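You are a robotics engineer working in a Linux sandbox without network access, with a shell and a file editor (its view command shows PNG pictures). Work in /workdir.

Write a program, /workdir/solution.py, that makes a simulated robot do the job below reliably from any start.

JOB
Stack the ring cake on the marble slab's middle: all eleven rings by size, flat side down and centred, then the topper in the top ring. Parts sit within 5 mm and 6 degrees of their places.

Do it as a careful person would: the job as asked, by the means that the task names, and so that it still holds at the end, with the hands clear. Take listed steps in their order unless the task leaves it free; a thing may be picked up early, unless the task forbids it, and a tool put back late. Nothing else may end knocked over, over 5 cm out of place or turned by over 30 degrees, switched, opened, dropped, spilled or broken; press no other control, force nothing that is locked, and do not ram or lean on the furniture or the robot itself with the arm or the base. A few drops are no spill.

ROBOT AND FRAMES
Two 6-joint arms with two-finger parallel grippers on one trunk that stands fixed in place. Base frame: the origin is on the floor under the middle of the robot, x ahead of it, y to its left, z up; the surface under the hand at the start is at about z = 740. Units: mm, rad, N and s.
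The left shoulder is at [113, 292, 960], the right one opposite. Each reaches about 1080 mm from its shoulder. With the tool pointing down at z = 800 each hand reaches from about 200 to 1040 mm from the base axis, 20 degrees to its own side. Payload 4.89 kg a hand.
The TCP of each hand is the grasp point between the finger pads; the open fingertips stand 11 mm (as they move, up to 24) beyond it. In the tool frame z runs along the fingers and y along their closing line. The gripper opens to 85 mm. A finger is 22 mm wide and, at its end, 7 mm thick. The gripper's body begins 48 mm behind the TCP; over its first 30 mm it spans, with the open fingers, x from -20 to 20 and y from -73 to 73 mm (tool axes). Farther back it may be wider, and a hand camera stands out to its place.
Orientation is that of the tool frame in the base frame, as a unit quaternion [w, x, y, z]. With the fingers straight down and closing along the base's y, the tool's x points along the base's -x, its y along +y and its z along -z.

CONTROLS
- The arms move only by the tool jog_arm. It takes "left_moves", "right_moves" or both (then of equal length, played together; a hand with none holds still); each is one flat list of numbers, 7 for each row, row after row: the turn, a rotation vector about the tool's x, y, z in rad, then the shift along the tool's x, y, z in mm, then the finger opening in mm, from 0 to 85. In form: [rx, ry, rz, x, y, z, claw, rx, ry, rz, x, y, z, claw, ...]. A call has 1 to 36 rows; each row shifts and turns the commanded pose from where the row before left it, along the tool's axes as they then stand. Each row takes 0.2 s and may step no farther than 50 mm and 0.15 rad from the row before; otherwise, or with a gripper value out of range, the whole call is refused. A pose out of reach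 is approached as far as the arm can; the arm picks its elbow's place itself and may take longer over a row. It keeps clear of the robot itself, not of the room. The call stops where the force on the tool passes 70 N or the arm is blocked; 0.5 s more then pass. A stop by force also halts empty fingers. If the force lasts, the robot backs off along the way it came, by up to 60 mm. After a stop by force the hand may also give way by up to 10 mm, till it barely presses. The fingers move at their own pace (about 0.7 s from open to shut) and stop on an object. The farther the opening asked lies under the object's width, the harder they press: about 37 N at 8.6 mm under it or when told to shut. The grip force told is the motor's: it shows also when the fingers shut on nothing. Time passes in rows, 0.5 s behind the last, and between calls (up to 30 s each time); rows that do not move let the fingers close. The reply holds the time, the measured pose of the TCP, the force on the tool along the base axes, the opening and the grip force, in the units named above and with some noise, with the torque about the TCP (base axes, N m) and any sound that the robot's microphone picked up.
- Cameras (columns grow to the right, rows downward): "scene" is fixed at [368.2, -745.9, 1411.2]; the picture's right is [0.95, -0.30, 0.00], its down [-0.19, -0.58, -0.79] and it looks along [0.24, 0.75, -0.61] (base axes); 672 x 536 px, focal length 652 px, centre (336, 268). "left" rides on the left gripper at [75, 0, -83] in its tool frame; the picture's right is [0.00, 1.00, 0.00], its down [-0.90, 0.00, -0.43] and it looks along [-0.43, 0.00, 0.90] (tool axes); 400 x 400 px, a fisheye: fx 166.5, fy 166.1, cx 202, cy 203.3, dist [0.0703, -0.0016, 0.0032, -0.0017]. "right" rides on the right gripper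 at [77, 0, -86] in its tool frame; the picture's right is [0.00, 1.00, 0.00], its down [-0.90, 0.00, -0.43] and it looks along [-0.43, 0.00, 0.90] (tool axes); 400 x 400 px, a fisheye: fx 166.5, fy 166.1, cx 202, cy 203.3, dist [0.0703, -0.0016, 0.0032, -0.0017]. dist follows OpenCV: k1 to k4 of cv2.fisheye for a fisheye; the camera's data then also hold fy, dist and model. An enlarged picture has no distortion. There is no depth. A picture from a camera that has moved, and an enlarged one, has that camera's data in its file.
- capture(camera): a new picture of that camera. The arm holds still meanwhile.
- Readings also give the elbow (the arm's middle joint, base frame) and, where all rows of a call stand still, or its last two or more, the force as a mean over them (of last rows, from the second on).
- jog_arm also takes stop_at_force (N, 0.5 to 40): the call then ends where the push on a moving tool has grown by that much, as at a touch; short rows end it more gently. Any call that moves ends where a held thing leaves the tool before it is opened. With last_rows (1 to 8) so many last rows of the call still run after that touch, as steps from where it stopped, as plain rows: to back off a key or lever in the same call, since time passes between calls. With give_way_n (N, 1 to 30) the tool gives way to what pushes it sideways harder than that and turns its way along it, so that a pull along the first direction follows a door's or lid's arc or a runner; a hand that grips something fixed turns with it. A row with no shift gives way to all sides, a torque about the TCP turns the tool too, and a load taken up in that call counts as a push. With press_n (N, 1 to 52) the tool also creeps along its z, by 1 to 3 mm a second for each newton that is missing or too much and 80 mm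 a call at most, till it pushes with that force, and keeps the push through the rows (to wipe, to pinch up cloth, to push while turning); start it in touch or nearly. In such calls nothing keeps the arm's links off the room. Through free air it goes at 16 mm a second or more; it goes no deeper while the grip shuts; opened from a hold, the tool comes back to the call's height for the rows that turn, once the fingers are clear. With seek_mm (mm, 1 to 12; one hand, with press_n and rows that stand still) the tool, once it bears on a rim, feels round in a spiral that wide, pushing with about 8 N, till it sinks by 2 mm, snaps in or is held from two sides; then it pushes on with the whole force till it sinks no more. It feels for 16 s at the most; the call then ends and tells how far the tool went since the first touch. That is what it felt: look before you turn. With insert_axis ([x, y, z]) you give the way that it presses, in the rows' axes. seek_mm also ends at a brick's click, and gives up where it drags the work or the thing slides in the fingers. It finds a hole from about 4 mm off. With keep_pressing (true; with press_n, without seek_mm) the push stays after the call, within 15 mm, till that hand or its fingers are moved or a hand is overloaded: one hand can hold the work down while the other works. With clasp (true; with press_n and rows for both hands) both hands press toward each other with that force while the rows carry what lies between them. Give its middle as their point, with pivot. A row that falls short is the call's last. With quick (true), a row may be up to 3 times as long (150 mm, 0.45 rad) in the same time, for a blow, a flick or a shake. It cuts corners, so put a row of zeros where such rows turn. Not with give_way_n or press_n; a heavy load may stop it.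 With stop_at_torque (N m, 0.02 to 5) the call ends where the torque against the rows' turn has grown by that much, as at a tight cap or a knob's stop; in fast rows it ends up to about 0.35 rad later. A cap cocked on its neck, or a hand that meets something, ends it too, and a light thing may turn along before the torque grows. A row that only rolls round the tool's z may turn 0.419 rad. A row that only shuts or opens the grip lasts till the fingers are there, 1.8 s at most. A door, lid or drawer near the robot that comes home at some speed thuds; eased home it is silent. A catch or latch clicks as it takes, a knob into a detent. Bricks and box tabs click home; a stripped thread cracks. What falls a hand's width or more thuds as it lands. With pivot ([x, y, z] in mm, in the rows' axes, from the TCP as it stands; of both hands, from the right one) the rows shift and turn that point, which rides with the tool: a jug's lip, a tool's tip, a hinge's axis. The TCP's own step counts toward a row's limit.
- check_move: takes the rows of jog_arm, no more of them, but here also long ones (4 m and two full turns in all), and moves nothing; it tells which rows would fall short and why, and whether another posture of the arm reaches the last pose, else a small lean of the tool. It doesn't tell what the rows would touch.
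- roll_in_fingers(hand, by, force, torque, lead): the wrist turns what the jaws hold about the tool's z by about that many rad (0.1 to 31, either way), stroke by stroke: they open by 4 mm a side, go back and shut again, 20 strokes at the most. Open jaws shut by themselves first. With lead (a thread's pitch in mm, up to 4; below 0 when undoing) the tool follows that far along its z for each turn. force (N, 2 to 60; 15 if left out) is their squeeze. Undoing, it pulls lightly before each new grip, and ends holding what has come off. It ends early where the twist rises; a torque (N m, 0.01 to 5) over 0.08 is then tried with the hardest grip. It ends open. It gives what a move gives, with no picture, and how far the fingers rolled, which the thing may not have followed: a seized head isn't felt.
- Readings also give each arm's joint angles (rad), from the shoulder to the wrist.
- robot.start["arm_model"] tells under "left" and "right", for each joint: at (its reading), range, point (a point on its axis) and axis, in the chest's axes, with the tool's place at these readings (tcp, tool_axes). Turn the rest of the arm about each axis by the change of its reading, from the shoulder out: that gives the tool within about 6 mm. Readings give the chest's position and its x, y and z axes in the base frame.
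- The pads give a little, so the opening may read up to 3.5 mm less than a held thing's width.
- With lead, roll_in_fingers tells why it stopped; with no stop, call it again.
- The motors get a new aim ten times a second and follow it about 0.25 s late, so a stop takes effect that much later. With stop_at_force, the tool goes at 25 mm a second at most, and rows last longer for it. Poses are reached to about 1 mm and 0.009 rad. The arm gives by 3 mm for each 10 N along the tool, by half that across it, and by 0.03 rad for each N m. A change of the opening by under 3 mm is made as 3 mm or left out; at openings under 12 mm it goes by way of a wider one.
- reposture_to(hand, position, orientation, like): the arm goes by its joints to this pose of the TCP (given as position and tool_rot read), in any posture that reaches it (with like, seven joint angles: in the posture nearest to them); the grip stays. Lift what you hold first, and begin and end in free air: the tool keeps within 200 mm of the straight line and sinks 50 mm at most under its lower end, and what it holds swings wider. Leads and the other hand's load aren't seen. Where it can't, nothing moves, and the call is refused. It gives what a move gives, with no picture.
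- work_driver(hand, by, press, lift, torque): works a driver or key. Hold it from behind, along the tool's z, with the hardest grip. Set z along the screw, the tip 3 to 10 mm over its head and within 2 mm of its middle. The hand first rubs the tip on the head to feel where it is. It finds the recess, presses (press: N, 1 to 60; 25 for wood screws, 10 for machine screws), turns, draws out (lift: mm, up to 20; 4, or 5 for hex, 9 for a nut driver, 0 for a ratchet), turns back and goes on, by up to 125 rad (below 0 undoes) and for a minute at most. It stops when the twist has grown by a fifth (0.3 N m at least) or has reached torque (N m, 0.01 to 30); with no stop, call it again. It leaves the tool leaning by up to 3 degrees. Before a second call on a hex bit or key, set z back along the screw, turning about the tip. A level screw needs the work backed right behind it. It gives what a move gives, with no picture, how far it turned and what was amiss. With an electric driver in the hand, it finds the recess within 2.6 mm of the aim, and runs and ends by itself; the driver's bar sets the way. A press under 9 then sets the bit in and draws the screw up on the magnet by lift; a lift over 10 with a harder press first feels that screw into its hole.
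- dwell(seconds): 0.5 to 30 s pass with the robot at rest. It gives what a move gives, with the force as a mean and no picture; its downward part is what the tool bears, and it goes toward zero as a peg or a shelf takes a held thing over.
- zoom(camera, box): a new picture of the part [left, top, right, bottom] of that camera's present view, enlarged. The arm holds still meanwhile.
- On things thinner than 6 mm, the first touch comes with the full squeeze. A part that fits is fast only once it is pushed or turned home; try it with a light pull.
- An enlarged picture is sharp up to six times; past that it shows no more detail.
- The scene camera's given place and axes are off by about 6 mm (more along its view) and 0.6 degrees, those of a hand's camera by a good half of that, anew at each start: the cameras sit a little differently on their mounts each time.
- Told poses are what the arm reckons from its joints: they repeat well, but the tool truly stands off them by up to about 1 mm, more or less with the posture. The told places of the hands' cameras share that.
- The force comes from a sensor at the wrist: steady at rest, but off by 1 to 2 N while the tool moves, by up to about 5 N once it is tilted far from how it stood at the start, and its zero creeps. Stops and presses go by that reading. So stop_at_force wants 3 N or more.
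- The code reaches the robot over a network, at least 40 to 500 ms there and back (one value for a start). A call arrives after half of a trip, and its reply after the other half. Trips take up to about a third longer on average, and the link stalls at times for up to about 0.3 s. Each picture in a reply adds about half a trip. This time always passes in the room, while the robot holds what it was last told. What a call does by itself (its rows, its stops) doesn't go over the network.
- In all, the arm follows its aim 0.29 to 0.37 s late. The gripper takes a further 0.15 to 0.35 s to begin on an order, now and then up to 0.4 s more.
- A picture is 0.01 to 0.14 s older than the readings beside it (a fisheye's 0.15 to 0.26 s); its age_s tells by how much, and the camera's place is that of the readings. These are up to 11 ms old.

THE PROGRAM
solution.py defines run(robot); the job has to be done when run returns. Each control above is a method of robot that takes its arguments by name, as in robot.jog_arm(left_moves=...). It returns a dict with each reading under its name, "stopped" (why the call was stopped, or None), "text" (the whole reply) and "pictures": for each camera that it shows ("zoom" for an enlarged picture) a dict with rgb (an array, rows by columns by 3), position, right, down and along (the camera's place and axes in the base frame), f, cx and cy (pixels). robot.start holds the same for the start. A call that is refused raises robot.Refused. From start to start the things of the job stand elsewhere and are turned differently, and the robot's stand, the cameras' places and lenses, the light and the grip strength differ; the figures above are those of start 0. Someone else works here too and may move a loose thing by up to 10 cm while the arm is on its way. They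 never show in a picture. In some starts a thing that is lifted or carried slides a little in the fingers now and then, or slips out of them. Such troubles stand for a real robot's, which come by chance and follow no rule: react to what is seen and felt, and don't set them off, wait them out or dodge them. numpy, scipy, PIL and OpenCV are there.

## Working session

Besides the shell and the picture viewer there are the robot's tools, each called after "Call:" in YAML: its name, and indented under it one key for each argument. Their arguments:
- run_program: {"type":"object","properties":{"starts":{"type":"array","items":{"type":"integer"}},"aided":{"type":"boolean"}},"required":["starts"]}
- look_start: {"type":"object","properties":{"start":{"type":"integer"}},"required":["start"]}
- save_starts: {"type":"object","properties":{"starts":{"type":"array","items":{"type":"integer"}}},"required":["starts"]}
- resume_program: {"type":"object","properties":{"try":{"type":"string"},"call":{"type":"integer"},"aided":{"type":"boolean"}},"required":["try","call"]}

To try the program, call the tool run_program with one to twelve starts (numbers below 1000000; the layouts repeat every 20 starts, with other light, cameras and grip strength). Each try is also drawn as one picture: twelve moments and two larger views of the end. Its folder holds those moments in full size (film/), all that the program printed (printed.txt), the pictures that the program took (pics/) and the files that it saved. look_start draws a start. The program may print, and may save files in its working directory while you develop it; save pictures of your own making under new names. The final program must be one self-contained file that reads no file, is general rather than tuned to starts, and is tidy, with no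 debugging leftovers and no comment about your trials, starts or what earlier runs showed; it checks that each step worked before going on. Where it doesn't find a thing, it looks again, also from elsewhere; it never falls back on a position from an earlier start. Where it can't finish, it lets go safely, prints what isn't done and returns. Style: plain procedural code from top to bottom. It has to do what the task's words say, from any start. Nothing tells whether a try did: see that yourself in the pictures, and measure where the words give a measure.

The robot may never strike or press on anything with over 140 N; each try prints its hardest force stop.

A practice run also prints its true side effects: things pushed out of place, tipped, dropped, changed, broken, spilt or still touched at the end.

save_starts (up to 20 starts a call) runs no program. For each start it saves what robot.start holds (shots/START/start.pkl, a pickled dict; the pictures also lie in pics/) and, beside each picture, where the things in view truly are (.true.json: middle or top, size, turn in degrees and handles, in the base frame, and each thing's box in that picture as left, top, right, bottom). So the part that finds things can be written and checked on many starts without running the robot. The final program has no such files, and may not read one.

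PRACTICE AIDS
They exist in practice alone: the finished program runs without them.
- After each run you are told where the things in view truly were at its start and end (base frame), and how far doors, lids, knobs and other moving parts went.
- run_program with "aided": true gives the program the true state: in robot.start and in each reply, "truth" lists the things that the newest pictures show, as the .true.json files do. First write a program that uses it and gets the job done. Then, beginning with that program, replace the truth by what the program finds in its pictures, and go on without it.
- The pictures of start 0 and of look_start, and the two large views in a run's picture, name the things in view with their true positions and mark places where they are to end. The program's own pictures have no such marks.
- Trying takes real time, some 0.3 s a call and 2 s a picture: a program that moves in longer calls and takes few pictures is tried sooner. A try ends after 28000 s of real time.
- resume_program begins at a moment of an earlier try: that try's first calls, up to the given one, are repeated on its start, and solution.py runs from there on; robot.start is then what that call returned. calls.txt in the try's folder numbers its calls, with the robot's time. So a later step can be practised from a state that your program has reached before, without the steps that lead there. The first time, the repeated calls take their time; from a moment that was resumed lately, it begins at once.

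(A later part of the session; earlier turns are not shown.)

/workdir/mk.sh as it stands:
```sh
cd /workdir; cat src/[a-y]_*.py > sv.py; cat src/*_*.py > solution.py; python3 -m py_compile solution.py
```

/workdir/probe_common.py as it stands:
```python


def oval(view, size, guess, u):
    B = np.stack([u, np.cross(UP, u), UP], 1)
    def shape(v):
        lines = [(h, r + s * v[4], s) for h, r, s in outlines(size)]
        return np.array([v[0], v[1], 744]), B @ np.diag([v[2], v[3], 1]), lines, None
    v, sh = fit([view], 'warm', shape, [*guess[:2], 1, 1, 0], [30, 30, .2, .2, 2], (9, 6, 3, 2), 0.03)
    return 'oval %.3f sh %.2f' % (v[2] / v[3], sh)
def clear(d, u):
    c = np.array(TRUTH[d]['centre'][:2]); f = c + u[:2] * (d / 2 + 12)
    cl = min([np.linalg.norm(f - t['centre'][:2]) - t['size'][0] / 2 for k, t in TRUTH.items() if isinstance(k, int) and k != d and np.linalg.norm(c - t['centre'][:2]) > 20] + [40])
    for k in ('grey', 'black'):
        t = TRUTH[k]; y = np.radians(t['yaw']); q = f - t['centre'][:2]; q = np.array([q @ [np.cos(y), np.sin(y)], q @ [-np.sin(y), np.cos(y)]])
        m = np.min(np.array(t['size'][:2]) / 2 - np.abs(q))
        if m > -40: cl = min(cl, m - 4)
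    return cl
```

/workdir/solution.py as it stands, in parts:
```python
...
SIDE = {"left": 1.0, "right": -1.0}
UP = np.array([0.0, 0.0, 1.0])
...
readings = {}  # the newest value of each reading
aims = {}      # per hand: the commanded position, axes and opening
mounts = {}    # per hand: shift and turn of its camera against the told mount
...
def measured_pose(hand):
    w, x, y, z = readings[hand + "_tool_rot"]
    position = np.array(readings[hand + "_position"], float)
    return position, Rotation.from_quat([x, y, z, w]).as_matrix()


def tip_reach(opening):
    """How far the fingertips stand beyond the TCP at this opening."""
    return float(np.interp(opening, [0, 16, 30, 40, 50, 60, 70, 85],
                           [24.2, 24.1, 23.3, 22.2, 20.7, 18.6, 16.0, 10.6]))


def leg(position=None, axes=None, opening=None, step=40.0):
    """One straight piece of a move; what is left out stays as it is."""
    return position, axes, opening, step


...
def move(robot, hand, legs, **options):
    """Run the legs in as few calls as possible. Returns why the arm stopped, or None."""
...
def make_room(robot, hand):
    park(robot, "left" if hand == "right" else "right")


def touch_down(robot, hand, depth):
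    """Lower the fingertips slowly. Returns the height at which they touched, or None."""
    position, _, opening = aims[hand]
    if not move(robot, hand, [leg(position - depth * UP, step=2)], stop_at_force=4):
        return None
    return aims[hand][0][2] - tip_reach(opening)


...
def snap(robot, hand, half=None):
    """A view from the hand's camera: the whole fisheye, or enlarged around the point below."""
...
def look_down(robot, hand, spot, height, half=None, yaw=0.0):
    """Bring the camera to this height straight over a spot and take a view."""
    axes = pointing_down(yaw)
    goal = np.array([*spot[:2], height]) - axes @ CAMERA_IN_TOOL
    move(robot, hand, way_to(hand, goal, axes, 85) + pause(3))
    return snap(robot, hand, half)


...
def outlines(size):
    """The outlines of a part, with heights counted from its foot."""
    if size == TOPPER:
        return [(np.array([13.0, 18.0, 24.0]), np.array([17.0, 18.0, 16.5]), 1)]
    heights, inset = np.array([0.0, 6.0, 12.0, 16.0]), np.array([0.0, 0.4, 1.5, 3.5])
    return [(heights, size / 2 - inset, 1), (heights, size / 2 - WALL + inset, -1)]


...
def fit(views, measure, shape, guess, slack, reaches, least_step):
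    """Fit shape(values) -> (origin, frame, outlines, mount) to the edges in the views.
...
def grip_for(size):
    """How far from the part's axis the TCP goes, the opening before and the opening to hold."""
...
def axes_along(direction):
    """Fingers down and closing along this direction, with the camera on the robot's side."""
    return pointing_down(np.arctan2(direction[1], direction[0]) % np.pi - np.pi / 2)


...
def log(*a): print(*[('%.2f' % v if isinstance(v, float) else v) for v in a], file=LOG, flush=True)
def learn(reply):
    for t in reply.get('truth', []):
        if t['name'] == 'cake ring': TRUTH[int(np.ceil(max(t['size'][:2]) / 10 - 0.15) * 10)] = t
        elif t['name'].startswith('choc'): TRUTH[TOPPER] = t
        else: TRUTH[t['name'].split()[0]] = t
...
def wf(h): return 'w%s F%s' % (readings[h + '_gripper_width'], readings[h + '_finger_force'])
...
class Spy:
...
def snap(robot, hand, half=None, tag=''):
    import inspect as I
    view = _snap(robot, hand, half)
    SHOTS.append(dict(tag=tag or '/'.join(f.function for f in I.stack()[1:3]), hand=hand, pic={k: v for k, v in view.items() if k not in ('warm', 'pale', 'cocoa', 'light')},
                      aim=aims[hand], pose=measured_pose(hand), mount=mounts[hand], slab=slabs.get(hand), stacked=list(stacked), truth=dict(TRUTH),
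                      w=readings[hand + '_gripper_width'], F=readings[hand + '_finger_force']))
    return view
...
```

```bash
cd /workdir; for d in runs/022_*; do cat $d/log.txt | sed 's/cmd //; s/w//g; s/ F/,/g'; done
```

```text
140 13.0>14.2 ph 6: 14.8,2.4|14.8,2.2|15.5,2.8|15.2,2.6|15.2,1.8|14.8,1.5|14.8,1.6|14.8,0.8|14.8,1.2|14.8,1.3 [1. 0.]
140 13.0>14.2 ph 9: 13.7,2.1|13.7,1.8|13.7,1.4|13.7,2.0|13.7,1.8|13.7,1.7|13.7,1.4|13.7,1.4|13.7,2.6|14.1,2.0 [-2. -8.]
140 12.2>13.4 ph 6: 14.4,5.1|14.4,4.3|14.4,4.1|14.1,3.2|14.1,3.1|14.1,3.1|14.1,3.4|14.1,4.2|14.1,3.2|14.1,3.2 [4. 4.]
140 12.2>13.4 ph 9: 23.7,0.4|14.8,3.0|14.4,2.1|14.4,1.7|14.4,1.9|14.1,1.8|14.1,1.2|14.1,1.9|14.1,2.1|14.1,1.7 [1. 1.]
140 13.0>13.0 ph 6: 14.4,7.6|14.1,3.0|14.1,3.1|14.1,2.9|14.1,2.8|14.1,2.9|14.1,2.7|14.1,2.7|14.1,2.8|14.1,2.9 [-1.  1.]
120 13.0>14.2 ph 6: 24.1,0.5|14.8,1.2|14.8,1.3|14.8,1.3|14.8,0.9|14.8,1.3|14.8,0.8|14.8,0.8|14.8,0.5|14.8,1.2 [0. 1.]
120 13.0>14.2 ph 9: 14.1,3.5|14.1,2.9|13.7,2.3|13.7,2.5|14.1,3.0|14.1,2.4|14.1,2.1|13.7,2.6|14.1,2.4|14.1,3.1 [10. -4.]
120 12.2>13.4 ph 6: 14.1,1.5|14.1,1.5|14.4,2.6|14.4,2.5|14.1,2.0|14.1,2.0|14.1,1.9|14.1,1.2|14.1,2.0|14.1,1.8 [11. -1.]
120 12.2>13.4 ph 9: 14.4,4.2|14.1,2.7|14.1,2.5|14.1,2.4|14.1,2.7|13.7,2.8|14.1,2.6|14.1,2.5|14.1,2.4|14.1,2.8 [0. 2.]
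120 13.0>13.0 ph 6: 14.4,5.2|14.1,3.9|14.1,3.6|13.7,3.8|13.7,3.0|13.7,3.4|13.7,3.5|13.7,3.7|13.7,2.9|13.7,2.7 [-1.  1.]
110 13.0>14.2 ph 6: 14.8,4.8|14.4,2.9|14.4,3.4|14.4,2.6|14.4,3.3|14.4,2.9|14.4,3.3|14.4,3.0|14.4,3.1|14.4,2.8 [0. 0.]
110 13.0>14.2 ph 9: 15.5,3.8|15.2,2.6|15.2,2.0|15.2,2.4|14.8,2.0|14.8,1.4|14.8,1.6|14.8,1.6|14.8,1.7|14.8,2.0 [ 2. -1.]
110 12.2>13.4 ph 6: 14.4,3.2|14.4,2.7|14.4,2.8|14.4,3.2|14.4,3.0|14.4,2.5|14.4,3.0|14.4,2.9|14.4,2.6|14.4,2.5 [-1. -7.]
110 12.2>13.4 ph 9: 12.6,28.2|14.4,10.2|23.3,0.0|14.8,2.8|14.4,2.8|14.1,2.2|14.1,2.1|14.1,2.3|14.1,2.1|14.1,1.9 [2. 0.]
110 13.0>13.0 ph 6: 14.4,3.6|14.1,3.1|14.1,2.5|14.1,2.7|14.1,2.3|14.1,2.3|14.1,2.6|14.1,2.5|14.1,2.6|14.1,3.0 [-9. -5.]
150 13.0>14.2 ph 6: 14.8,1.6|14.8,1.8|17.8,0.0|15.9,3.1|14.8,1.7|23.7,0.5|15.2,2.3|14.8,2.1|14.8,2.0|22.6,0.1 [-2.  0.]
150 13.0>14.2 ph 9: 13.3,4.0|13.3,3.2|13.3,2.8|13.3,2.9|13.3,3.1|12.9,2.8|12.9,2.5|12.9,2.0|12.9,2.2|12.9,2.5 [-6. -2.]
150 12.2>13.4 ph 6: 13.3,6.6|13.3,6.9|13.3,6.1|13.3,6.1|13.3,5.9|13.3,5.2|13.3,6.2|13.3,5.6|13.3,6.0|13.3,5.8 [ -3. -12.]
150 12.2>13.4 ph 9: 12.6,1.6|12.6,1.1|11.8,0.7|11.8,1.1|11.8,0.6|11.8,1.1|11.8,1.1|11.8,0.9|11.8,1.0|11.8,0.5 [-1.  0.]
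150 13.0>13.0 ph 6: 14.1,4.0|22.9,0.0|14.1,2.4|14.1,2.3|13.7,1.7|13.7,2.1|13.7,1.8|13.7,1.6|13.7,1.8|13.7,1.5 [0. 1.]
130 13.0>14.2 ph 6: 15.2,4.7|14.8,3.3|14.8,2.1|14.8,2.3|14.4,2.5|14.4,2.3|14.4,2.1|14.4,2.3|14.4,2.8|14.4,2.3 [-1. -1.]
130 13.0>14.2 ph 9: 15.2,3.3|14.8,2.1|14.4,2.1|14.4,1.3|14.4,1.2|14.4,1.8|14.4,1.6|14.4,1.5|14.4,1.4|14.4,1.3 [-1. -1.]
130 12.2>13.4 ph 6: 22.9,0.6|14.4,0.7|14.4,0.6|14.4,0.8|14.1,1.0|14.1,0.8|14.1,1.1|14.1,0.8|14.1,0.9|14.1,0.5 [0. 4.]
130 12.2>13.4 ph 9: 14.4,2.1|14.1,1.8|14.1,1.3|14.1,1.2|14.1,1.0|14.1,1.0|14.1,1.1|14.1,1.8|14.1,0.9|14.1,1.5 [-4. -7.]
130 13.0>13.0 ph 6: 14.4,6.9|14.1,4.5|11.8,29.2|14.4,7.6|13.7,27.8|14.8,7.8|13.7,5.8|22.9,0.1|14.1,9.2|23.3,0.0 [1. 1.]
100 13.0>14.2 ph 6: 15.2,5.3|12.9,28.7|14.8,1.7|14.8,1.4|14.8,1.5|14.4,1.5|14.4,1.4|14.4,2.2|14.4,1.7|14.4,0.7 [-1. -2.]
100 13.0>14.2 ph 9: 13.7,3.7|13.7,3.4|13.7,2.9|13.7,2.9|13.7,3.2|13.7,2.8|13.7,3.1|13.3,2.4|13.7,3.4|13.3,2.1 [-10.   8.]
100 12.2>13.4 ph 6: 14.4,2.4|14.1,2.4|14.1,2.5|14.1,2.4|14.1,2.7|14.1,2.6|14.1,2.9|14.1,2.8|14.1,2.3|14.1,2.3 [-10.   7.]
100 12.2>13.4 ph 9: 14.4,0.0|14.1,2.0|14.1,1.4|14.1,1.8|14.1,1.0|14.1,1.2|14.1,1.1|13.7,1.1|14.1,1.2|14.1,1.3 [ 1. -1.]
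100 13.0>13.0 ph 6: 14.1,2.8|14.1,3.3|14.1,3.6|14.1,3.2|14.1,4.0|14.1,3.1|14.1,3.4|14.1,3.2|14.1,2.9|14.1,3.5 [1. 3.]
```

```bash
cd /workdir; cat > probe5.py <<'E'
def strain(view, size, guess):
    def shape(v):
        lines = [(h, r + s * v[5], s) for h, r, s in outlines(size)]
        return np.array([v[0], v[1], 744]), np.array([[v[2] + v[3], v[4], 0], [v[4], v[2] - v[3], 0], [0, 0, 1]]), lines, None
    v, sh = fit([view], 'warm', shape, [*guess[:2], 1, 0, 0, 0], [30, 30, .2, .2, .2, 2], (9, 6, 3, 2), 0.03)
    return 200 * v[3:5]
rng = np.random.default_rng()
def closing(variant, p, opening, closed):
    if variant == 0: return [leg(p), leg(opening=opening - 6), leg(opening=closed), leg(p + 4 * UP), leg(p + 35 * UP, step=10)]
    if variant == 1: return [leg(p), leg(opening=opening - 6), leg(p + 0.2 * UP, opening=closed), leg(p + 0.5 * UP), leg(p + 1.5 * UP), leg(p + 4 * UP), leg(p + 35 * UP, step=10)]
def trial(robot, hand, d, variant, closed, s0):
    t = TRUTH[d]; foot = np.array([*t['centre'][:2], 744.])
    if t['tilt'] > 1: return None
    for _ in range(200):
        a = rng.uniform(0, 2 * np.pi); u = np.array([np.cos(a), np.sin(a), 0])
        if clear(d, u) > 19 and (hand == 'right' or u[1] < 0.4): break
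    else: return None
    ph = abs((np.degrees(a) - t['yaw'] + 11.25) % 22.5 - 11.25)
    offset, opening, _ = grip_for(d)
    axes = axes_along(u); spot = foot + offset * u
    move(robot, hand, [leg(spot + (40 + tip_reach(opening)) * UP, axes, opening, 50), leg(), leg()])
    snap(robot, hand)
    if np.linalg.norm(TRUTH[d]['centre'][:2] - foot[:2]) > 2: return strain(look_down(robot, hand, TRUTH[d]['centre'], 960, 80), d, TRUTH[d]['centre'])
    move(robot, hand, [leg(spot + (4 + tip_reach(opening)) * UP, step=12)])
    floor = touch_down(robot, hand, 10)
    p = np.array([*spot[:2], floor + 0.4 + tip_reach(closed)])
    st = move(robot, hand, closing(variant, p, opening, closed))
    o = '%d V%d cmd %.1f ph %.0f: %s%s' % (d, variant, closed, ph, wf(hand), ' STOP' if st else '')
    readings.update(robot.dwell(seconds=2)); o += '|' + wf(hand)
    snap(robot, hand); t = TRUTH[d]; o += ' tilt %d dz %d' % (t['tilt'], t['centre'][2] - 752)
    if t['centre'][2] > 757 and readings[hand + '_finger_force'] > 1:
        move(robot, hand, [leg(p + 8 * UP, step=11), leg(p + 2 * UP, step=3.3), leg(), leg(opening=opening), leg(), leg(p + 50 * UP, step=12)])
    else: o += ' LOST'; move(robot, hand, [leg(opening=opening)])
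    v = look_down(robot, hand, foot, 960, 80); t = TRUTH[d]; s = strain(v, d, t['centre'])
    log(o, 'moved %.0f' % np.linalg.norm(t['centre'][:2] - foot[:2]), 'dent %.1f' % np.linalg.norm(s - s0), 'z', t['centre'][2])
    SHOTS.clear()
    return s
def run(robot):
    learn(robot.start); robot = Spy(robot); readings.update(robot.start)
    for hand in SIDE:
        aims[hand] = (*measured_pose(hand), 85.0); mounts[hand] = np.zeros(6)
    for hand, ds in (('right', (140, 120, 110, 90)), ('left', (150, 130, 100, 80))):
        make_room(robot, hand); look_down(robot, hand, (680, SIDE[hand] * 290), 1080)
        for d in ds:
            first = s = strain(look_down(robot, hand, TRUTH[d]['centre'], 960, 80), d, TRUTH[d]['centre'])
            for n in range(8):
                s = trial(robot, hand, d, VARIANTS[(n + d // 10) % len(VARIANTS)], CMD(d), s)
                if s is None or np.linalg.norm(s - first) > 4.5: break
VARIANTS = (0, 1)
def CMD(d): return 12.0 if d >= 110 else 12.5
E
sh mk.sh; cat probe_common.py probe5.py >> solution.py; cat > st.py <<'E'
import sys,re,glob,collections
import numpy as np
R=[]
for f in sorted(sum([glob.glob(f'runs/{a}_*/log.txt') for a in sys.argv[1:]],[])):
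    for l in open(f):
        m=re.match(r'(\d+) V(\d+) cmd (\S+) ph (\d+): w(\S+) F([\d.]+)( STOP)?\|w(\S+) F(\S+) tilt (\d+) dz (\S+)( LOST)? moved (\d+) dent (\S+)',l)
        if not m: continue
        r=dict(f=f.split('/')[1],d=int(m[1]),V=int(m[2]),ph=int(m[4]),F=float(m[9]),tilt=int(m[10]),lost=bool(m[12]),mv=int(m[13]),dent=float(m[14]));R.append(r)
        if r['lost'] or r['dent']>3 or r['tilt']>7: print(r['f'][4:],l.strip())
for V in sorted({r['V'] for r in R}):
    for lo,hi in ((0,3),(4,7),(8,11)):
        Q=[r for r in R if r['V']==V and lo<=r['ph']<=hi]
        if Q: print('V',V,'ph',lo,hi,'n',len(Q),'lost',sum(r['lost'] for r in Q),'dent>3',sum(r['dent']>3 for r in Q),'tilt>7',sum(r['tilt']>7 for r in Q),'medF',np.median([r['F'] for r in Q]),'med dent',np.median([r['dent'] for r in Q]),'moved>3',sum(r['mv']>3 for r in Q))
E
```

```text
(no output)
```

Call:
run_program:
  starts: [1,3,9]
  aided: true

```text
start 1: the program ran to its end; ended at 1216 s after 662 calls; force stops 0; side effects: none; picture: runs/023_start1/film.png
truly, at the start (base frame, mm): marble cake slab middle [626.0, 20.0, 749.0], turned -87.0 degrees; cake ring middle [746.0, 375.0, 752.0], turned 90.0 degrees; cake ring middle [748.0, -321.0, 752.0], turned 130.0 degrees; cake ring middle [622.0, 245.0, 752.0], turned 170.0 degrees; cake ring middle [618.0, -181.0, 752.0], turned -150.0 degrees; cake ring middle [764.0, -171.0, 752.0], turned -110.0 degrees; cake ring middle [770.0, 225.0, 752.0], turned -70.0 degrees; cake ring middle [613.0, -355.0, 752.0], turned -30.0 degrees; cake ring middle [600.0, 405.0, 752.0], turned 10.0 degrees; cake ring middle [746.0, 375.0, 752.0], turned 50.0 degrees; cake ring middle [748.0, -321.0, 752.0], turned 90.0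 degrees; cake ring middle [622.0, 245.0, 752.0], turned 130.0 degrees; chocolate topper middle [563.0, -271.0, 765.0], turned 90.0 degrees; grey baking sheet middle [688.0, 315.0, 744.0], turned -90.0 degrees; black baking sheet middle [688.0, -255.0, 744.0], turned -90.0 degrees
truly, at the end (base frame, mm): marble cake slab middle [626.0, 20.0, 749.0], turned -87.0 degrees; cake ring middle [748.0, 360.0, 752.0], turned 82.0 degrees; cake ring middle [748.0, -328.0, 752.0], turned 131.0 degrees; cake ring middle [616.0, 237.0, 752.0], turned 174.0 degrees; cake ring middle [637.0, -183.0, 752.0], turned -149.0 degrees; cake ring middle [768.0, -175.0, 752.0], turned -111.0 degrees; cake ring middle [765.0, 217.0, 752.0], turned -76.0 degrees; cake ring middle [621.0, -350.0, 752.0], turned -25.0 degrees; cake ring middle [598.0, 401.0, 752.0], turned 13.0 degrees; cake ring middle [745.0, 367.0, 752.0], turned 50.0 degrees; cake ring middle [749.0, -324.0, 752.0], turned 91.0 degrees; cake ring middle [621.0, 245.0, 752.0], turned 130.0 degrees; chocolate topper middle [563.0, -271.0, 765.0], turned 90.0 degrees; grey baking sheet middle [688.0, 315.0, 744.0], turned -90.0 degrees; black baking sheet middle [688.0, -255.0, 744.0], turned -90.0 degrees; yellow prep bowl middle [596.0, -713.0, 764.0], turned 90.0 degrees

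start 3: the program ran to its end; ended at 1348 s after 662 calls; force stops 0; side effects: none; picture: runs/023_start3/film.png
truly, at the start (base frame, mm): marble cake slab middle [622.0, 24.0, 749.0], turned -86.0 degrees; cake ring middle [736.0, 392.0, 752.0], turned 93.0 degrees; cake ring middle [750.0, -330.0, 752.0], turned 129.0 degrees; cake ring middle [619.0, 255.0, 752.0], turned 173.0 degrees; cake ring middle [624.0, -187.0, 752.0], turned -151.0 degrees; cake ring middle [770.0, -181.0, 752.0], turned -111.0 degrees; cake ring middle [768.0, 243.0, 752.0], turned -67.0 degrees; cake ring middle [614.0, -361.0, 752.0], turned -31.0 degrees; cake ring middle [588.0, 414.0, 752.0], turned 13.0 degrees; cake ring middle [736.0, 392.0, 752.0], turned 53.0 degrees; cake ring middle [750.0, -330.0, 752.0], turned 89.0 degrees; cake ring middle [619.0, 255.0, 752.0], turned 133.0 degrees; chocolate topper middle [566.0, -275.0, 765.0], turned 89.0 degrees; black baking sheet middle [692.0, -263.0, 744.0], turned -91.0 degrees; grey baking sheet middle [681.0, 329.0, 744.0], turned -87.0 degrees; ring cake leaflet middle [967.0, -6.0, 873.0], turned -89.0 degrees
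truly, at the end (base frame, mm): marble cake slab middle [622.0, 24.0, 749.0], turned -86.0 degrees; cake ring middle [730.0, 397.0, 752.0], turned 95.0 degrees; cake ring middle [748.0, -327.0, 752.0], turned 129.0 degrees; cake ring middle [628.0, 262.0, 752.0], turned 166.0 degrees; cake ring middle [625.0, -214.0, 752.0], turned -148.0 degrees; cake ring middle [766.0, -172.0, 752.0], turned -108.0 degrees; cake ring middle [769.0, 247.0, 752.0], turned -68.0 degrees; cake ring middle [610.0, -356.0, 752.0], turned -33.0 degrees; cake ring middle [588.0, 416.0, 752.0], turned 11.0 degrees; cake ring middle [735.0, 391.0, 752.0], turned 53.0 degrees; cake ring middle [750.0, -330.0, 752.0], turned 89.0 degrees; cake ring middle [619.0, 255.0, 752.0], turned 133.0 degrees; chocolate topper middle [566.0, -275.0, 765.0], turned 89.0 degrees; grey baking sheet middle [681.0, 329.0, 744.0], turned -87.0 degrees; black baking sheet middle [692.0, -263.0, 744.0], turned -91.0 degrees; yellow prep bowl middle [596.0, -713.0, 764.0], turned 90.0 degrees

start 9: the program ran to its end; ended at 1310 s after 662 calls; force stops 0; side effects: none; picture: runs/023_start9/film.png
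truly, at the start (base frame, mm): marble cake slab middle [635.0, -14.0, 749.0], turned -93.0 degrees; cake ring middle [746.0, 325.0, 752.0], turned 90.0 degrees; cake ring middle [730.0, -383.0, 752.0], turned 124.0 degrees; cake ring middle [622.0, 195.0, 752.0], turned 170.0 degrees; cake ring middle [615.0, -230.0, 752.0], turned -156.0 degrees; cake ring middle [762.0, -236.0, 752.0], turned -116.0 degrees; cake ring middle [770.0, 175.0, 752.0], turned -70.0 degrees; cake ring middle [592.0, -402.0, 752.0], turned -36.0 degrees; cake ring middle [600.0, 355.0, 752.0], turned 10.0 degrees; cake ring middle [746.0, 325.0, 752.0], turned 50.0 degrees; cake ring middle [730.0, -383.0, 752.0], turned 84.0 degrees; cake ring middle [622.0, 195.0, 752.0], turned 130.0 degrees; chocolate topper middle [551.0, -313.0, 765.0], turned 84.0 degrees; grey baking sheet middle [688.0, 265.0, 744.0], turned -90.0 degrees; black baking sheet middle [677.0, -311.0, 744.0], turned -96.0 degrees; ring cake leaflet middle [974.0, 37.0, 873.0], turned -87.0 degrees
truly, at the end (base frame, mm): marble cake slab middle [635.0, -14.0, 749.0], turned -93.0 degrees; cake ring middle [746.0, 323.0, 752.0], turned 89.0 degrees; cake ring middle [740.0, -389.0, 752.0], turned 127.0 degrees; cake ring middle [624.0, 193.0, 752.0], turned 172.0 degrees; cake ring middle [619.0, -226.0, 752.0], turned -151.0 degrees; cake ring middle [759.0, -238.0, 752.0], turned -117.0 degrees; cake ring middle [772.0, 173.0, 752.0], turned -72.0 degrees; cake ring middle [592.0, -400.0, 752.0], turned -38.0 degrees; cake ring middle [601.0, 357.0, 752.0], turned 10.0 degrees; cake ring middle [746.0, 325.0, 752.0], turned 50.0 degrees; cake ring middle [730.0, -385.0, 752.0], turned 84.0 degrees; cake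 ring middle [622.0, 195.0, 752.0], turned 130.0 degrees; chocolate topper middle [551.0, -313.0, 765.0], turned 84.0 degrees; grey baking sheet middle [688.0, 265.0, 744.0], turned -90.0 degrees; black baking sheet middle [677.0, -311.0, 744.0], turned -96.0 degrees; ring cake leaflet middle [974.0, 37.0, 873.0], turned -87.0 degrees
```

```bash
cd /workdir; python3 st.py 023
```

```text
start1 140 V1 cmd 12.0 ph 7: w13.3 F7.2|w13.3 F6.8 tilt 16 dz 16 moved 1 dent 0.2 z 752.00
start1 140 V0 cmd 12.0 ph 11: w12.9 F4.5|w12.9 F3.6 tilt 10 dz 25 moved 6 dent 0.2 z 752.00
start1 150 V1 cmd 12.0 ph 9: w13.3 F6.1|w13.3 F5.4 tilt 15 dz 16 moved 2 dent 0.1 z 752.00
start1 150 V0 cmd 12.0 ph 9: w13.7 F4.8|w13.3 F4.1 tilt 15 dz 16 moved 1 dent 0.1 z 752.00
start1 150 V1 cmd 12.0 ph 5: w13.3 F5.7|w13.3 F5.8 tilt 13 dz 19 moved 0 dent 2.0 z 752.00
start1 150 V0 cmd 12.0 ph 10: w12.9 F5.0|w12.9 F4.8 tilt 15 dz 18 moved 9 dent 0.3 z 752.00
start1 150 V1 cmd 12.0 ph 5: w13.7 F5.8|w13.7 F5.8 tilt 16 dz 15 moved 1 dent 0.2 z 752.00
start1 150 V0 cmd 12.0 ph 6: w13.3 F5.9|w13.3 F5.8 tilt 15 dz 15 moved 1 dent 0.3 z 752.00
start3 140 V0 cmd 12.0 ph 5: w14.0 F6.2|w13.6 F4.2 tilt 15 dz 16 moved 0 dent 0.1 z 752.00
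start3 140 V0 cmd 12.0 ph 10: w13.6 F3.9|w13.2 F3.8 tilt 16 dz 16 moved 0 dent 0.1 z 752.00
start3 140 V1 cmd 12.0 ph 9: w13.6 F4.7|w13.6 F3.2 tilt 16 dz 17 moved 1 dent 0.1 z 752.00
start3 150 V1 cmd 12.0 ph 9: w10.8 F0.1 STOP|w10.8 F0.1 tilt 0 dz 0 LOST moved 5 dent 0.0 z 752.00
start3 150 V0 cmd 12.0 ph 6: w14.0 F6.3|w14.0 F5.7 tilt 15 dz 16 moved 1 dent 0.0 z 752.00
start3 150 V1 cmd 12.0 ph 0: w14.4 F7.5|w14.0 F5.2 tilt 11 dz 21 moved 1 dent 0.0 z 752.00
start3 150 V0 cmd 12.0 ph 4: w14.0 F6.1|w14.0 F5.1 tilt 14 dz 16 moved 1 dent 0.0 z 752.00
start3 130 V1 cmd 12.0 ph 8: w13.6 F3.4|w14.0 F4.4 tilt 14 dz 19 moved 2 dent 0.0 z 752.00
start3 130 V1 cmd 12.0 ph 9: w13.6 F5.1|w13.6 F4.4 tilt 18 dz 16 moved 1 dent 0.2 z 752.00
start3 80 V1 cmd 12.5 ph 4: w12.4 F0.0 STOP|w12.4 F0.1 tilt 0 dz 0 LOST moved 0 dent 0.1 z 752.00
start9 150 V1 cmd 12.0 ph 11: w13.2 F4.5|w13.2 F4.4 tilt 15 dz 16 moved 1 dent 0.1 z 752.00
start9 130 V1 cmd 12.0 ph 10: w13.2 F6.2|w13.7 F3.1 tilt 9 dz 26 moved 1 dent 0.1 z 752.00
V 0 ph 0 3 n 32 lost 0 dent>3 0 tilt>7 0 medF 6.7 med dent 0.1 moved>3 5
V 0 ph 4 7 n 40 lost 0 dent>3 0 tilt>7 4 medF 5.4 med dent 0.1 moved>3 2
V 0 ph 8 11 n 24 lost 0 dent>3 0 tilt>7 4 medF 4.4 med dent 0.1 moved>3 2
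V 1 ph 0 3 n 30 lost 0 dent>3 0 tilt>7 1 medF 5.6 med dent 0.1 moved>3 5
V 1 ph 4 7 n 38 lost 1 dent>3 0 tilt>7 3 medF 5.35 med dent 0.1 moved>3 3
V 1 ph 8 11 n 28 lost 1 dent>3 0 tilt>7 6 medF 4.5 med dent 0.1 moved>3 2
```

```bash
cd /workdir; ls; cat mk.sh; cat src/a_head.py src/b_move.py
```

```text
__pycache__
base.py
dev.py
dv.py
lib.py
mk.sh
pics
probe1.py
probe2.py
probe3.py
probe4.py
probe5.py
probe_common.py
runs
sheet.py
shots
solution.py
src
st.py
start0
sv.py
t1.py
t2.py
t3.py
t4.py
t5.py
t6.py
t7.py
vis.py
cd /workdir; cat src/[a-y]_*.py > sv.py; cat src/*_*.py > solution.py; python3 -m py_compile solution.py
"""Stack the ring cake on the middle of the marble slab, then set the topper in the top ring."""
import cv2
import numpy as np
from scipy.optimize import least_squares
from scipy.spatial.transform import Rotation

# Sizes and heights in mm. A ring is named by its outer diameter.
RINGS = (150, 140, 130, 120, 110, 100, 90, 80, 70, 60, 50)
TOPPER = 36
WALL = 16.0
RING_HEIGHT = 16.0
PEG = 12.0
SHEET_FLOOR = 744.0
SLAB_TOP = 758.0
SLAB_RADIUS = 90.0

# An outline is (heights, radii, side): side is 1 for an outer face and -1 for a hole.
SLAB_OUTLINE = (np.array([-16.0, -1.0]), np.array([SLAB_RADIUS, SLAB_RADIUS]), 1)

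SIDE = {"left": 1.0, "right": -1.0}
UP = np.array([0.0, 0.0, 1.0])
LEVEL = np.eye(3)
CAMERA_IN_TOOL = np.array([76.0, 0.0, -85.0])
PIXEL_BELOW_CAMERA = (202, 129)

readings = {}  # the newest value of each reading
aims = {}      # per hand: the commanded position, axes and opening
mounts = {}    # per hand: shift and turn of its camera against the told mount
slabs = {}     # per hand: the middle of the slab's top as that arm reckons it
stacked = []   # the parts that sit on the slab, from the bottom up

surveys = {}   # per hand: its newest wide view of the table
PINCH = {150: 11, 140: 11, 130: 11.5, 120: 11.5, 110: 12, 100: 12.5, 90: 13, 80: 13.5}

# ---------------------------------------------------------------- moving

def turn(vector):
    return Rotation.from_rotvec(vector).as_matrix()


def pointing_down(yaw=0.0):
    return turn(yaw * UP) @ np.diag([-1.0, 1.0, -1.0])


def measured_pose(hand):
    w, x, y, z = readings[hand + "_tool_rot"]
    position = np.array(readings[hand + "_position"], float)
    return position, Rotation.from_quat([x, y, z, w]).as_matrix()


def tip_reach(opening):
    """How far the fingertips stand beyond the TCP at this opening."""
    return float(np.interp(opening, [0, 16, 30, 40, 50, 60, 70, 85],
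                           [24.2, 24.1, 23.3, 22.2, 20.7, 18.6, 16.0, 10.6]))


def leg(position=None, axes=None, opening=None, step=40.0):
    """One straight piece of a move; what is left out stays as it is."""
    return position, axes, opening, step


def pause(rows):
    return [leg()] * rows


def move(robot, hand, legs, **options):
    """Run the legs in as few calls as possible. Returns why the arm stopped, or None."""
    position, axes, opening = aims[hand]
    rows = []
    for goal, goal_axes, goal_opening, step in legs:
        goal = position if goal is None else np.array(goal, float)
        goal_axes = axes if goal_axes is None else goal_axes
        opening = opening if goal_opening is None else goal_opening
        spin = Rotation.from_matrix(axes.T @ goal_axes).as_rotvec()
        count = int(np.ceil(max(1, np.linalg.norm(goal - position) / step - 1e-6,
                                np.linalg.norm(spin) / 0.14)))
        for _ in range(count):
            shift = axes.T @ (goal - position) / count
            rows.append([float(v) for v in (*(spin / count), *shift, opening)])
            axes = axes @ turn(spin / count)
        position, axes = goal, goal_axes
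    for first in range(0, len(rows), 36):
        batch = rows[first:first + 36]
        readings.update(robot.jog_arm(**{hand + "_moves": sum(batch, [])}, **options))
        if readings["stopped"]:
            aims[hand] = (*measured_pose(hand), batch[-1][6])
            return readings["stopped"]
    aims[hand] = (position, axes, opening)
    if np.linalg.norm(measured_pose(hand)[0] - position) > 5:
        aims[hand] = (*measured_pose(hand), opening)
        return "the pose was not reached"
    return None


def stack_top():
    return SLAB_TOP + RING_HEIGHT * len(stacked) + (15 if TOPPER in stacked else 0)


def way_to(hand, goal, axes, opening=None):
    """Legs that take an empty hand to the goal over the top of the stack."""
    start = aims[hand][0]
    height = max(stack_top() + 70, min(start[2], goal[2]))
    return [leg([*start[:2], max(start[2], height)]),
            leg([*goal[:2], max(goal[2], height)], axes, opening),
            leg(goal)]


def park(robot, hand):
    goal = np.array([450, SIDE[hand] * 380, max(1000, stack_top() + 70)])
    if np.linalg.norm(aims[hand][0] - goal) > 50:
        move(robot, hand, way_to(hand, goal, pointing_down()))


def make_room(robot, hand):
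    park(robot, "left" if hand == "right" else "right")


def touch_down(robot, hand, depth):
    """Lower the fingertips slowly. Returns the height at which they touched, or None."""
    position, _, opening = aims[hand]
    if not move(robot, hand, [leg(position - depth * UP, step=2)], stop_at_force=4):
        return None
    return aims[hand][0][2] - tip_reach(opening)
```

```bash
cd /workdir; cat src/c_see.py
```

```text
# ---------------------------------------------------------------- seeing

def view_of(picture, hand):
    """A picture with the colour measures that tell cake and chocolate from the rest."""
    view = dict(picture, hand=hand)
    rgb = cv2.GaussianBlur(np.asarray(picture["rgb"], np.float32), (0, 0), 0.7)
    red, green, blue = cv2.split(rgb)
    total = red + green + blue + 30
    view["warm"] = (red - blue) / total
    view["pale"] = -view["warm"]
    view["cocoa"] = 2 * (red - 2 * green + blue) / total
    view["light"] = np.log(total)
    return view


def snap(robot, hand, half=None):
    """A view from the hand's camera: the whole fisheye, or enlarged around the point below."""
    if half is None:
        return view_of(robot.capture(camera=hand)["pictures"][hand], hand)
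    u, v = PIXEL_BELOW_CAMERA
    reply = robot.zoom(camera=hand, box=[u - half, v - half, u + half, v + half])
    return view_of(reply["pictures"]["zoom"], hand)


def look_down(robot, hand, spot, height, half=None, yaw=0.0):
    """Bring the camera to this height straight over a spot and take a view."""
    axes = pointing_down(yaw)
    goal = np.array([*spot[:2], height]) - axes @ CAMERA_IN_TOOL
    move(robot, hand, way_to(hand, goal, axes, 85) + pause(3))
    return snap(robot, hand, half)


def camera_pose(view, mount=None):
    mount = mounts[view["hand"]] if mount is None else mount
    axes = np.stack([view["right"], view["down"], view["along"]], 1)
    return np.asarray(view["position"], float) + axes @ mount[:3], axes @ turn(mount[3:])


def sample(view, measure, points):
    """A colour measure at points given in the camera's frame; NaN outside the picture."""
    x, y, z = np.moveaxis(points, -1, 0)
    if view.get("dist") is not None:
        radius = np.hypot(x, y) + 1e-9
        angle = np.arctan2(radius, z)
        bent = angle * np.polyval([*view["dist"][::-1], 1], angle ** 2)
        scale = np.where(angle < 1.3, bent / radius, 1e3)
    else:
        scale = 1 / np.maximum(z, 1e-3)
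    u = view["cx"] - 0.5 + view["f"] * scale * x
    v = view["cy"] - 0.5 + (view.get("fy") or view["f"]) * scale * y
    return cv2.remap(view[measure], u.astype(np.float32), v.astype(np.float32),
                     cv2.INTER_LINEAR, borderValue=float("nan"))


def circles(view, measure, height, rims, least_step):
    """The best places, as (score, x, y), for concentric rims (radius, side) at this height.

    The score is the share of the rims across which the measure falls toward their side.
    """
    cell = 1.5
    eye, axes = camera_pose(view)
    steps = np.arange(-200, 201) * cell
    x, y = np.meshgrid(eye[0] + steps, eye[1] + steps)
    plan = sample(view, measure, (np.dstack([x, y, np.full_like(x, height)]) - eye) @ axes)
    plan = cv2.GaussianBlur(plan, (0, 0), 1.0)
    slope = np.nan_to_num(np.gradient(plan)[::-1])
    slope /= np.maximum(cv2.dilate(np.hypot(*slope), np.ones((7, 7))), least_step / 5)
    span = int(max(radius for radius, _ in rims) / cell) + 4
    offset = np.array(np.meshgrid(*[np.arange(-span, span + 1) * cell] * 2))
    distance = np.hypot(*offset) + 1e-6
    kernel = np.zeros_like(offset)
    for radius, side in rims:
        band = np.exp(-0.5 * ((distance - radius) / 1.2) ** 2)
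        kernel -= side * band / band.sum() * offset / distance / len(rims)
    score = sum(cv2.filter2D(s.astype(np.float32), -1, k.astype(np.float32),
                             borderType=cv2.BORDER_CONSTANT) for s, k in zip(slope, kernel))
    found = []
    for _ in range(4):
        best = np.unravel_index(score.argmax(), score.shape)
        found.append((float(score[best]), x[best], y[best]))
        score[np.hypot(x - x[best], y - y[best]) < 20] = -1
    return found


def outlines(size):
    """The outlines of a part, with heights counted from its foot."""
    if size == TOPPER:
        return [(np.array([13.0, 18.0, 24.0]), np.array([17.0, 18.0, 16.5]), 1)]
    heights, inset = np.array([0.0, 6.0, 12.0, 16.0]), np.array([0.0, 0.4, 1.5, 3.5])
    return [(heights, size / 2 - inset, 1), (heights, size / 2 - WALL + inset, -1)]


def candidates(view, size):
    if size == TOPPER:
        return circles(view, "cocoa", SHEET_FLOOR + 18, [(TOPPER / 2, 1)], 0.1)
    rims = [(size / 2, 1), (size / 2 - WALL, -1)]
    return circles(view, "warm", SHEET_FLOOR + 8, rims, 0.1)


def trace(view, measure, origin, frame, outline, reach, least_step, mount=None):
    """Rays, in the camera's frame, to the strongest edge near an outline on each of 120 spokes."""
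    eye, axes = camera_pose(view, mount)
    local_eye = np.linalg.solve(frame, eye - origin)
    angles = np.arange(120) * 2 * np.pi / 120
    spokes = np.stack([np.cos(angles), np.sin(angles), 0 * angles], 1)
    heights, radii, side = outline
    gain = local_eye[2] / (local_eye[2] - heights)
    centres = local_eye[:2] * (1 - gain[:, None])
    along = spokes[:, :2] @ centres.T
    cuts = along + np.sqrt(np.maximum(along ** 2 - (centres ** 2).sum(1) + (radii * gain) ** 2, 0))
    expected = side * np.max(side * cuts, 1)

    def rays_at(offsets):
        points = spokes[:, None] * (expected[:, None] + side * offsets)[..., None]
        return (points @ frame.T + origin - eye) @ axes

    pitch, width = 0.25, 6
    offsets = np.arange(-reach - 1.5, reach + 1.6, pitch)
    sums = np.pad(np.cumsum(sample(view, measure, rays_at(offsets)), 1), ((0, 0), (1, 0)))
    drop = (2 * sums[:, width:-width] - sums[:, :-2 * width] - sums[:, 2 * width:]) / width
    in_view = np.isfinite(drop).all(1)
    drop = np.nan_to_num(drop)
    best = drop.argmax(1)
    inside = (best > 0) & (best < drop.shape[1] - 1)
    best = np.clip(best, 1, drop.shape[1] - 2)
    before, peak, after = (drop[np.arange(120), best + k] for k in (-1, 0, 1))
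    fine = np.clip(0.5 * (before - after) / np.minimum(before - 2 * peak + after, -1e-9), -1, 1)
    rays = rays_at((offsets[0] + (best + fine + width - 0.5) * pitch)[:, None])[:, 0]
    return rays[in_view & inside & (peak > least_step)]


def misses(view, rays, origin, frame, outline, mount=None):
    """By how many mm each ray passes clear of an outline."""
    eye, axes = camera_pose(view, mount)
    to_local = np.linalg.inv(frame)
    eye, rays = to_local @ (eye - origin), rays @ (to_local @ axes).T
    heights, radii, side = outline
    run_out = (heights - eye[2]) / rays[:, 2:]
    distance = np.hypot(eye[0] + run_out * rays[:, :1], eye[1] + run_out * rays[:, 1:2])
    return np.min(side * (distance - radii), 1)


def fit(views, measure, shape, guess, slack, reaches, least_step):
    """Fit shape(values) -> (origin, frame, outlines, mount) to the edges in the views.

    Each value may stray from its guess by about its slack. Returns the values and the share of
    the outlines that the edges bear out.
    """
    guess, slack = np.array(guess, float), np.array(slack, float)
    values = guess

    def errors(trial):
        origin, frame, lines, mount = shape(trial)
        return np.concatenate([misses(view, rays, origin, frame, lines[k], mount)
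                               for view, k, rays in edges] + [(trial - guess) / slack])

    for reach in reaches:
        origin, frame, lines, mount = shape(values)
        edges = [(view, k, trace(view, measure, origin, frame, line, reach, least_step, mount))
                 for view in views for k, line in enumerate(lines)]
        values = least_squares(errors, values, loss="cauchy", f_scale=max(0.6, reach / 6),
                               x_scale=slack, max_nfev=40).x
    return values, np.sum(np.abs(errors(values)[:-len(guess)]) < 1.5) / (120 * len(edges))


def fit_slab(view, guess, reaches=(8, 3, 2.5)):
    def shape(values):
        return np.array([*values, guess[2]]), LEVEL, [SLAB_OUTLINE], None
    values, share = fit([view], "pale", shape, guess[:2], [30, 30], reaches, 0.015)
    return np.array([*values, guess[2]]), share


def fit_part(view, size, guess, reaches=(9, 6, 3, 2)):
    """The foot of a part that lies flat, how much wider it looks, and the share seen."""
    def shape(values):
        x, y, wider, blur = values
        lines = [(h, radii + wider / 2 + side * blur, side) for h, radii, side in outlines(size)]
        return np.array([x, y, guess[2]]), LEVEL, lines, None
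    measure = "cocoa" if size == TOPPER else "warm"
    values, share = fit([view], measure, shape, [*guess[:2], 0, 0], [30, 30, 5, 2], reaches, 0.03)
    return np.array([*values[:2], guess[2]]), values[2], share
```

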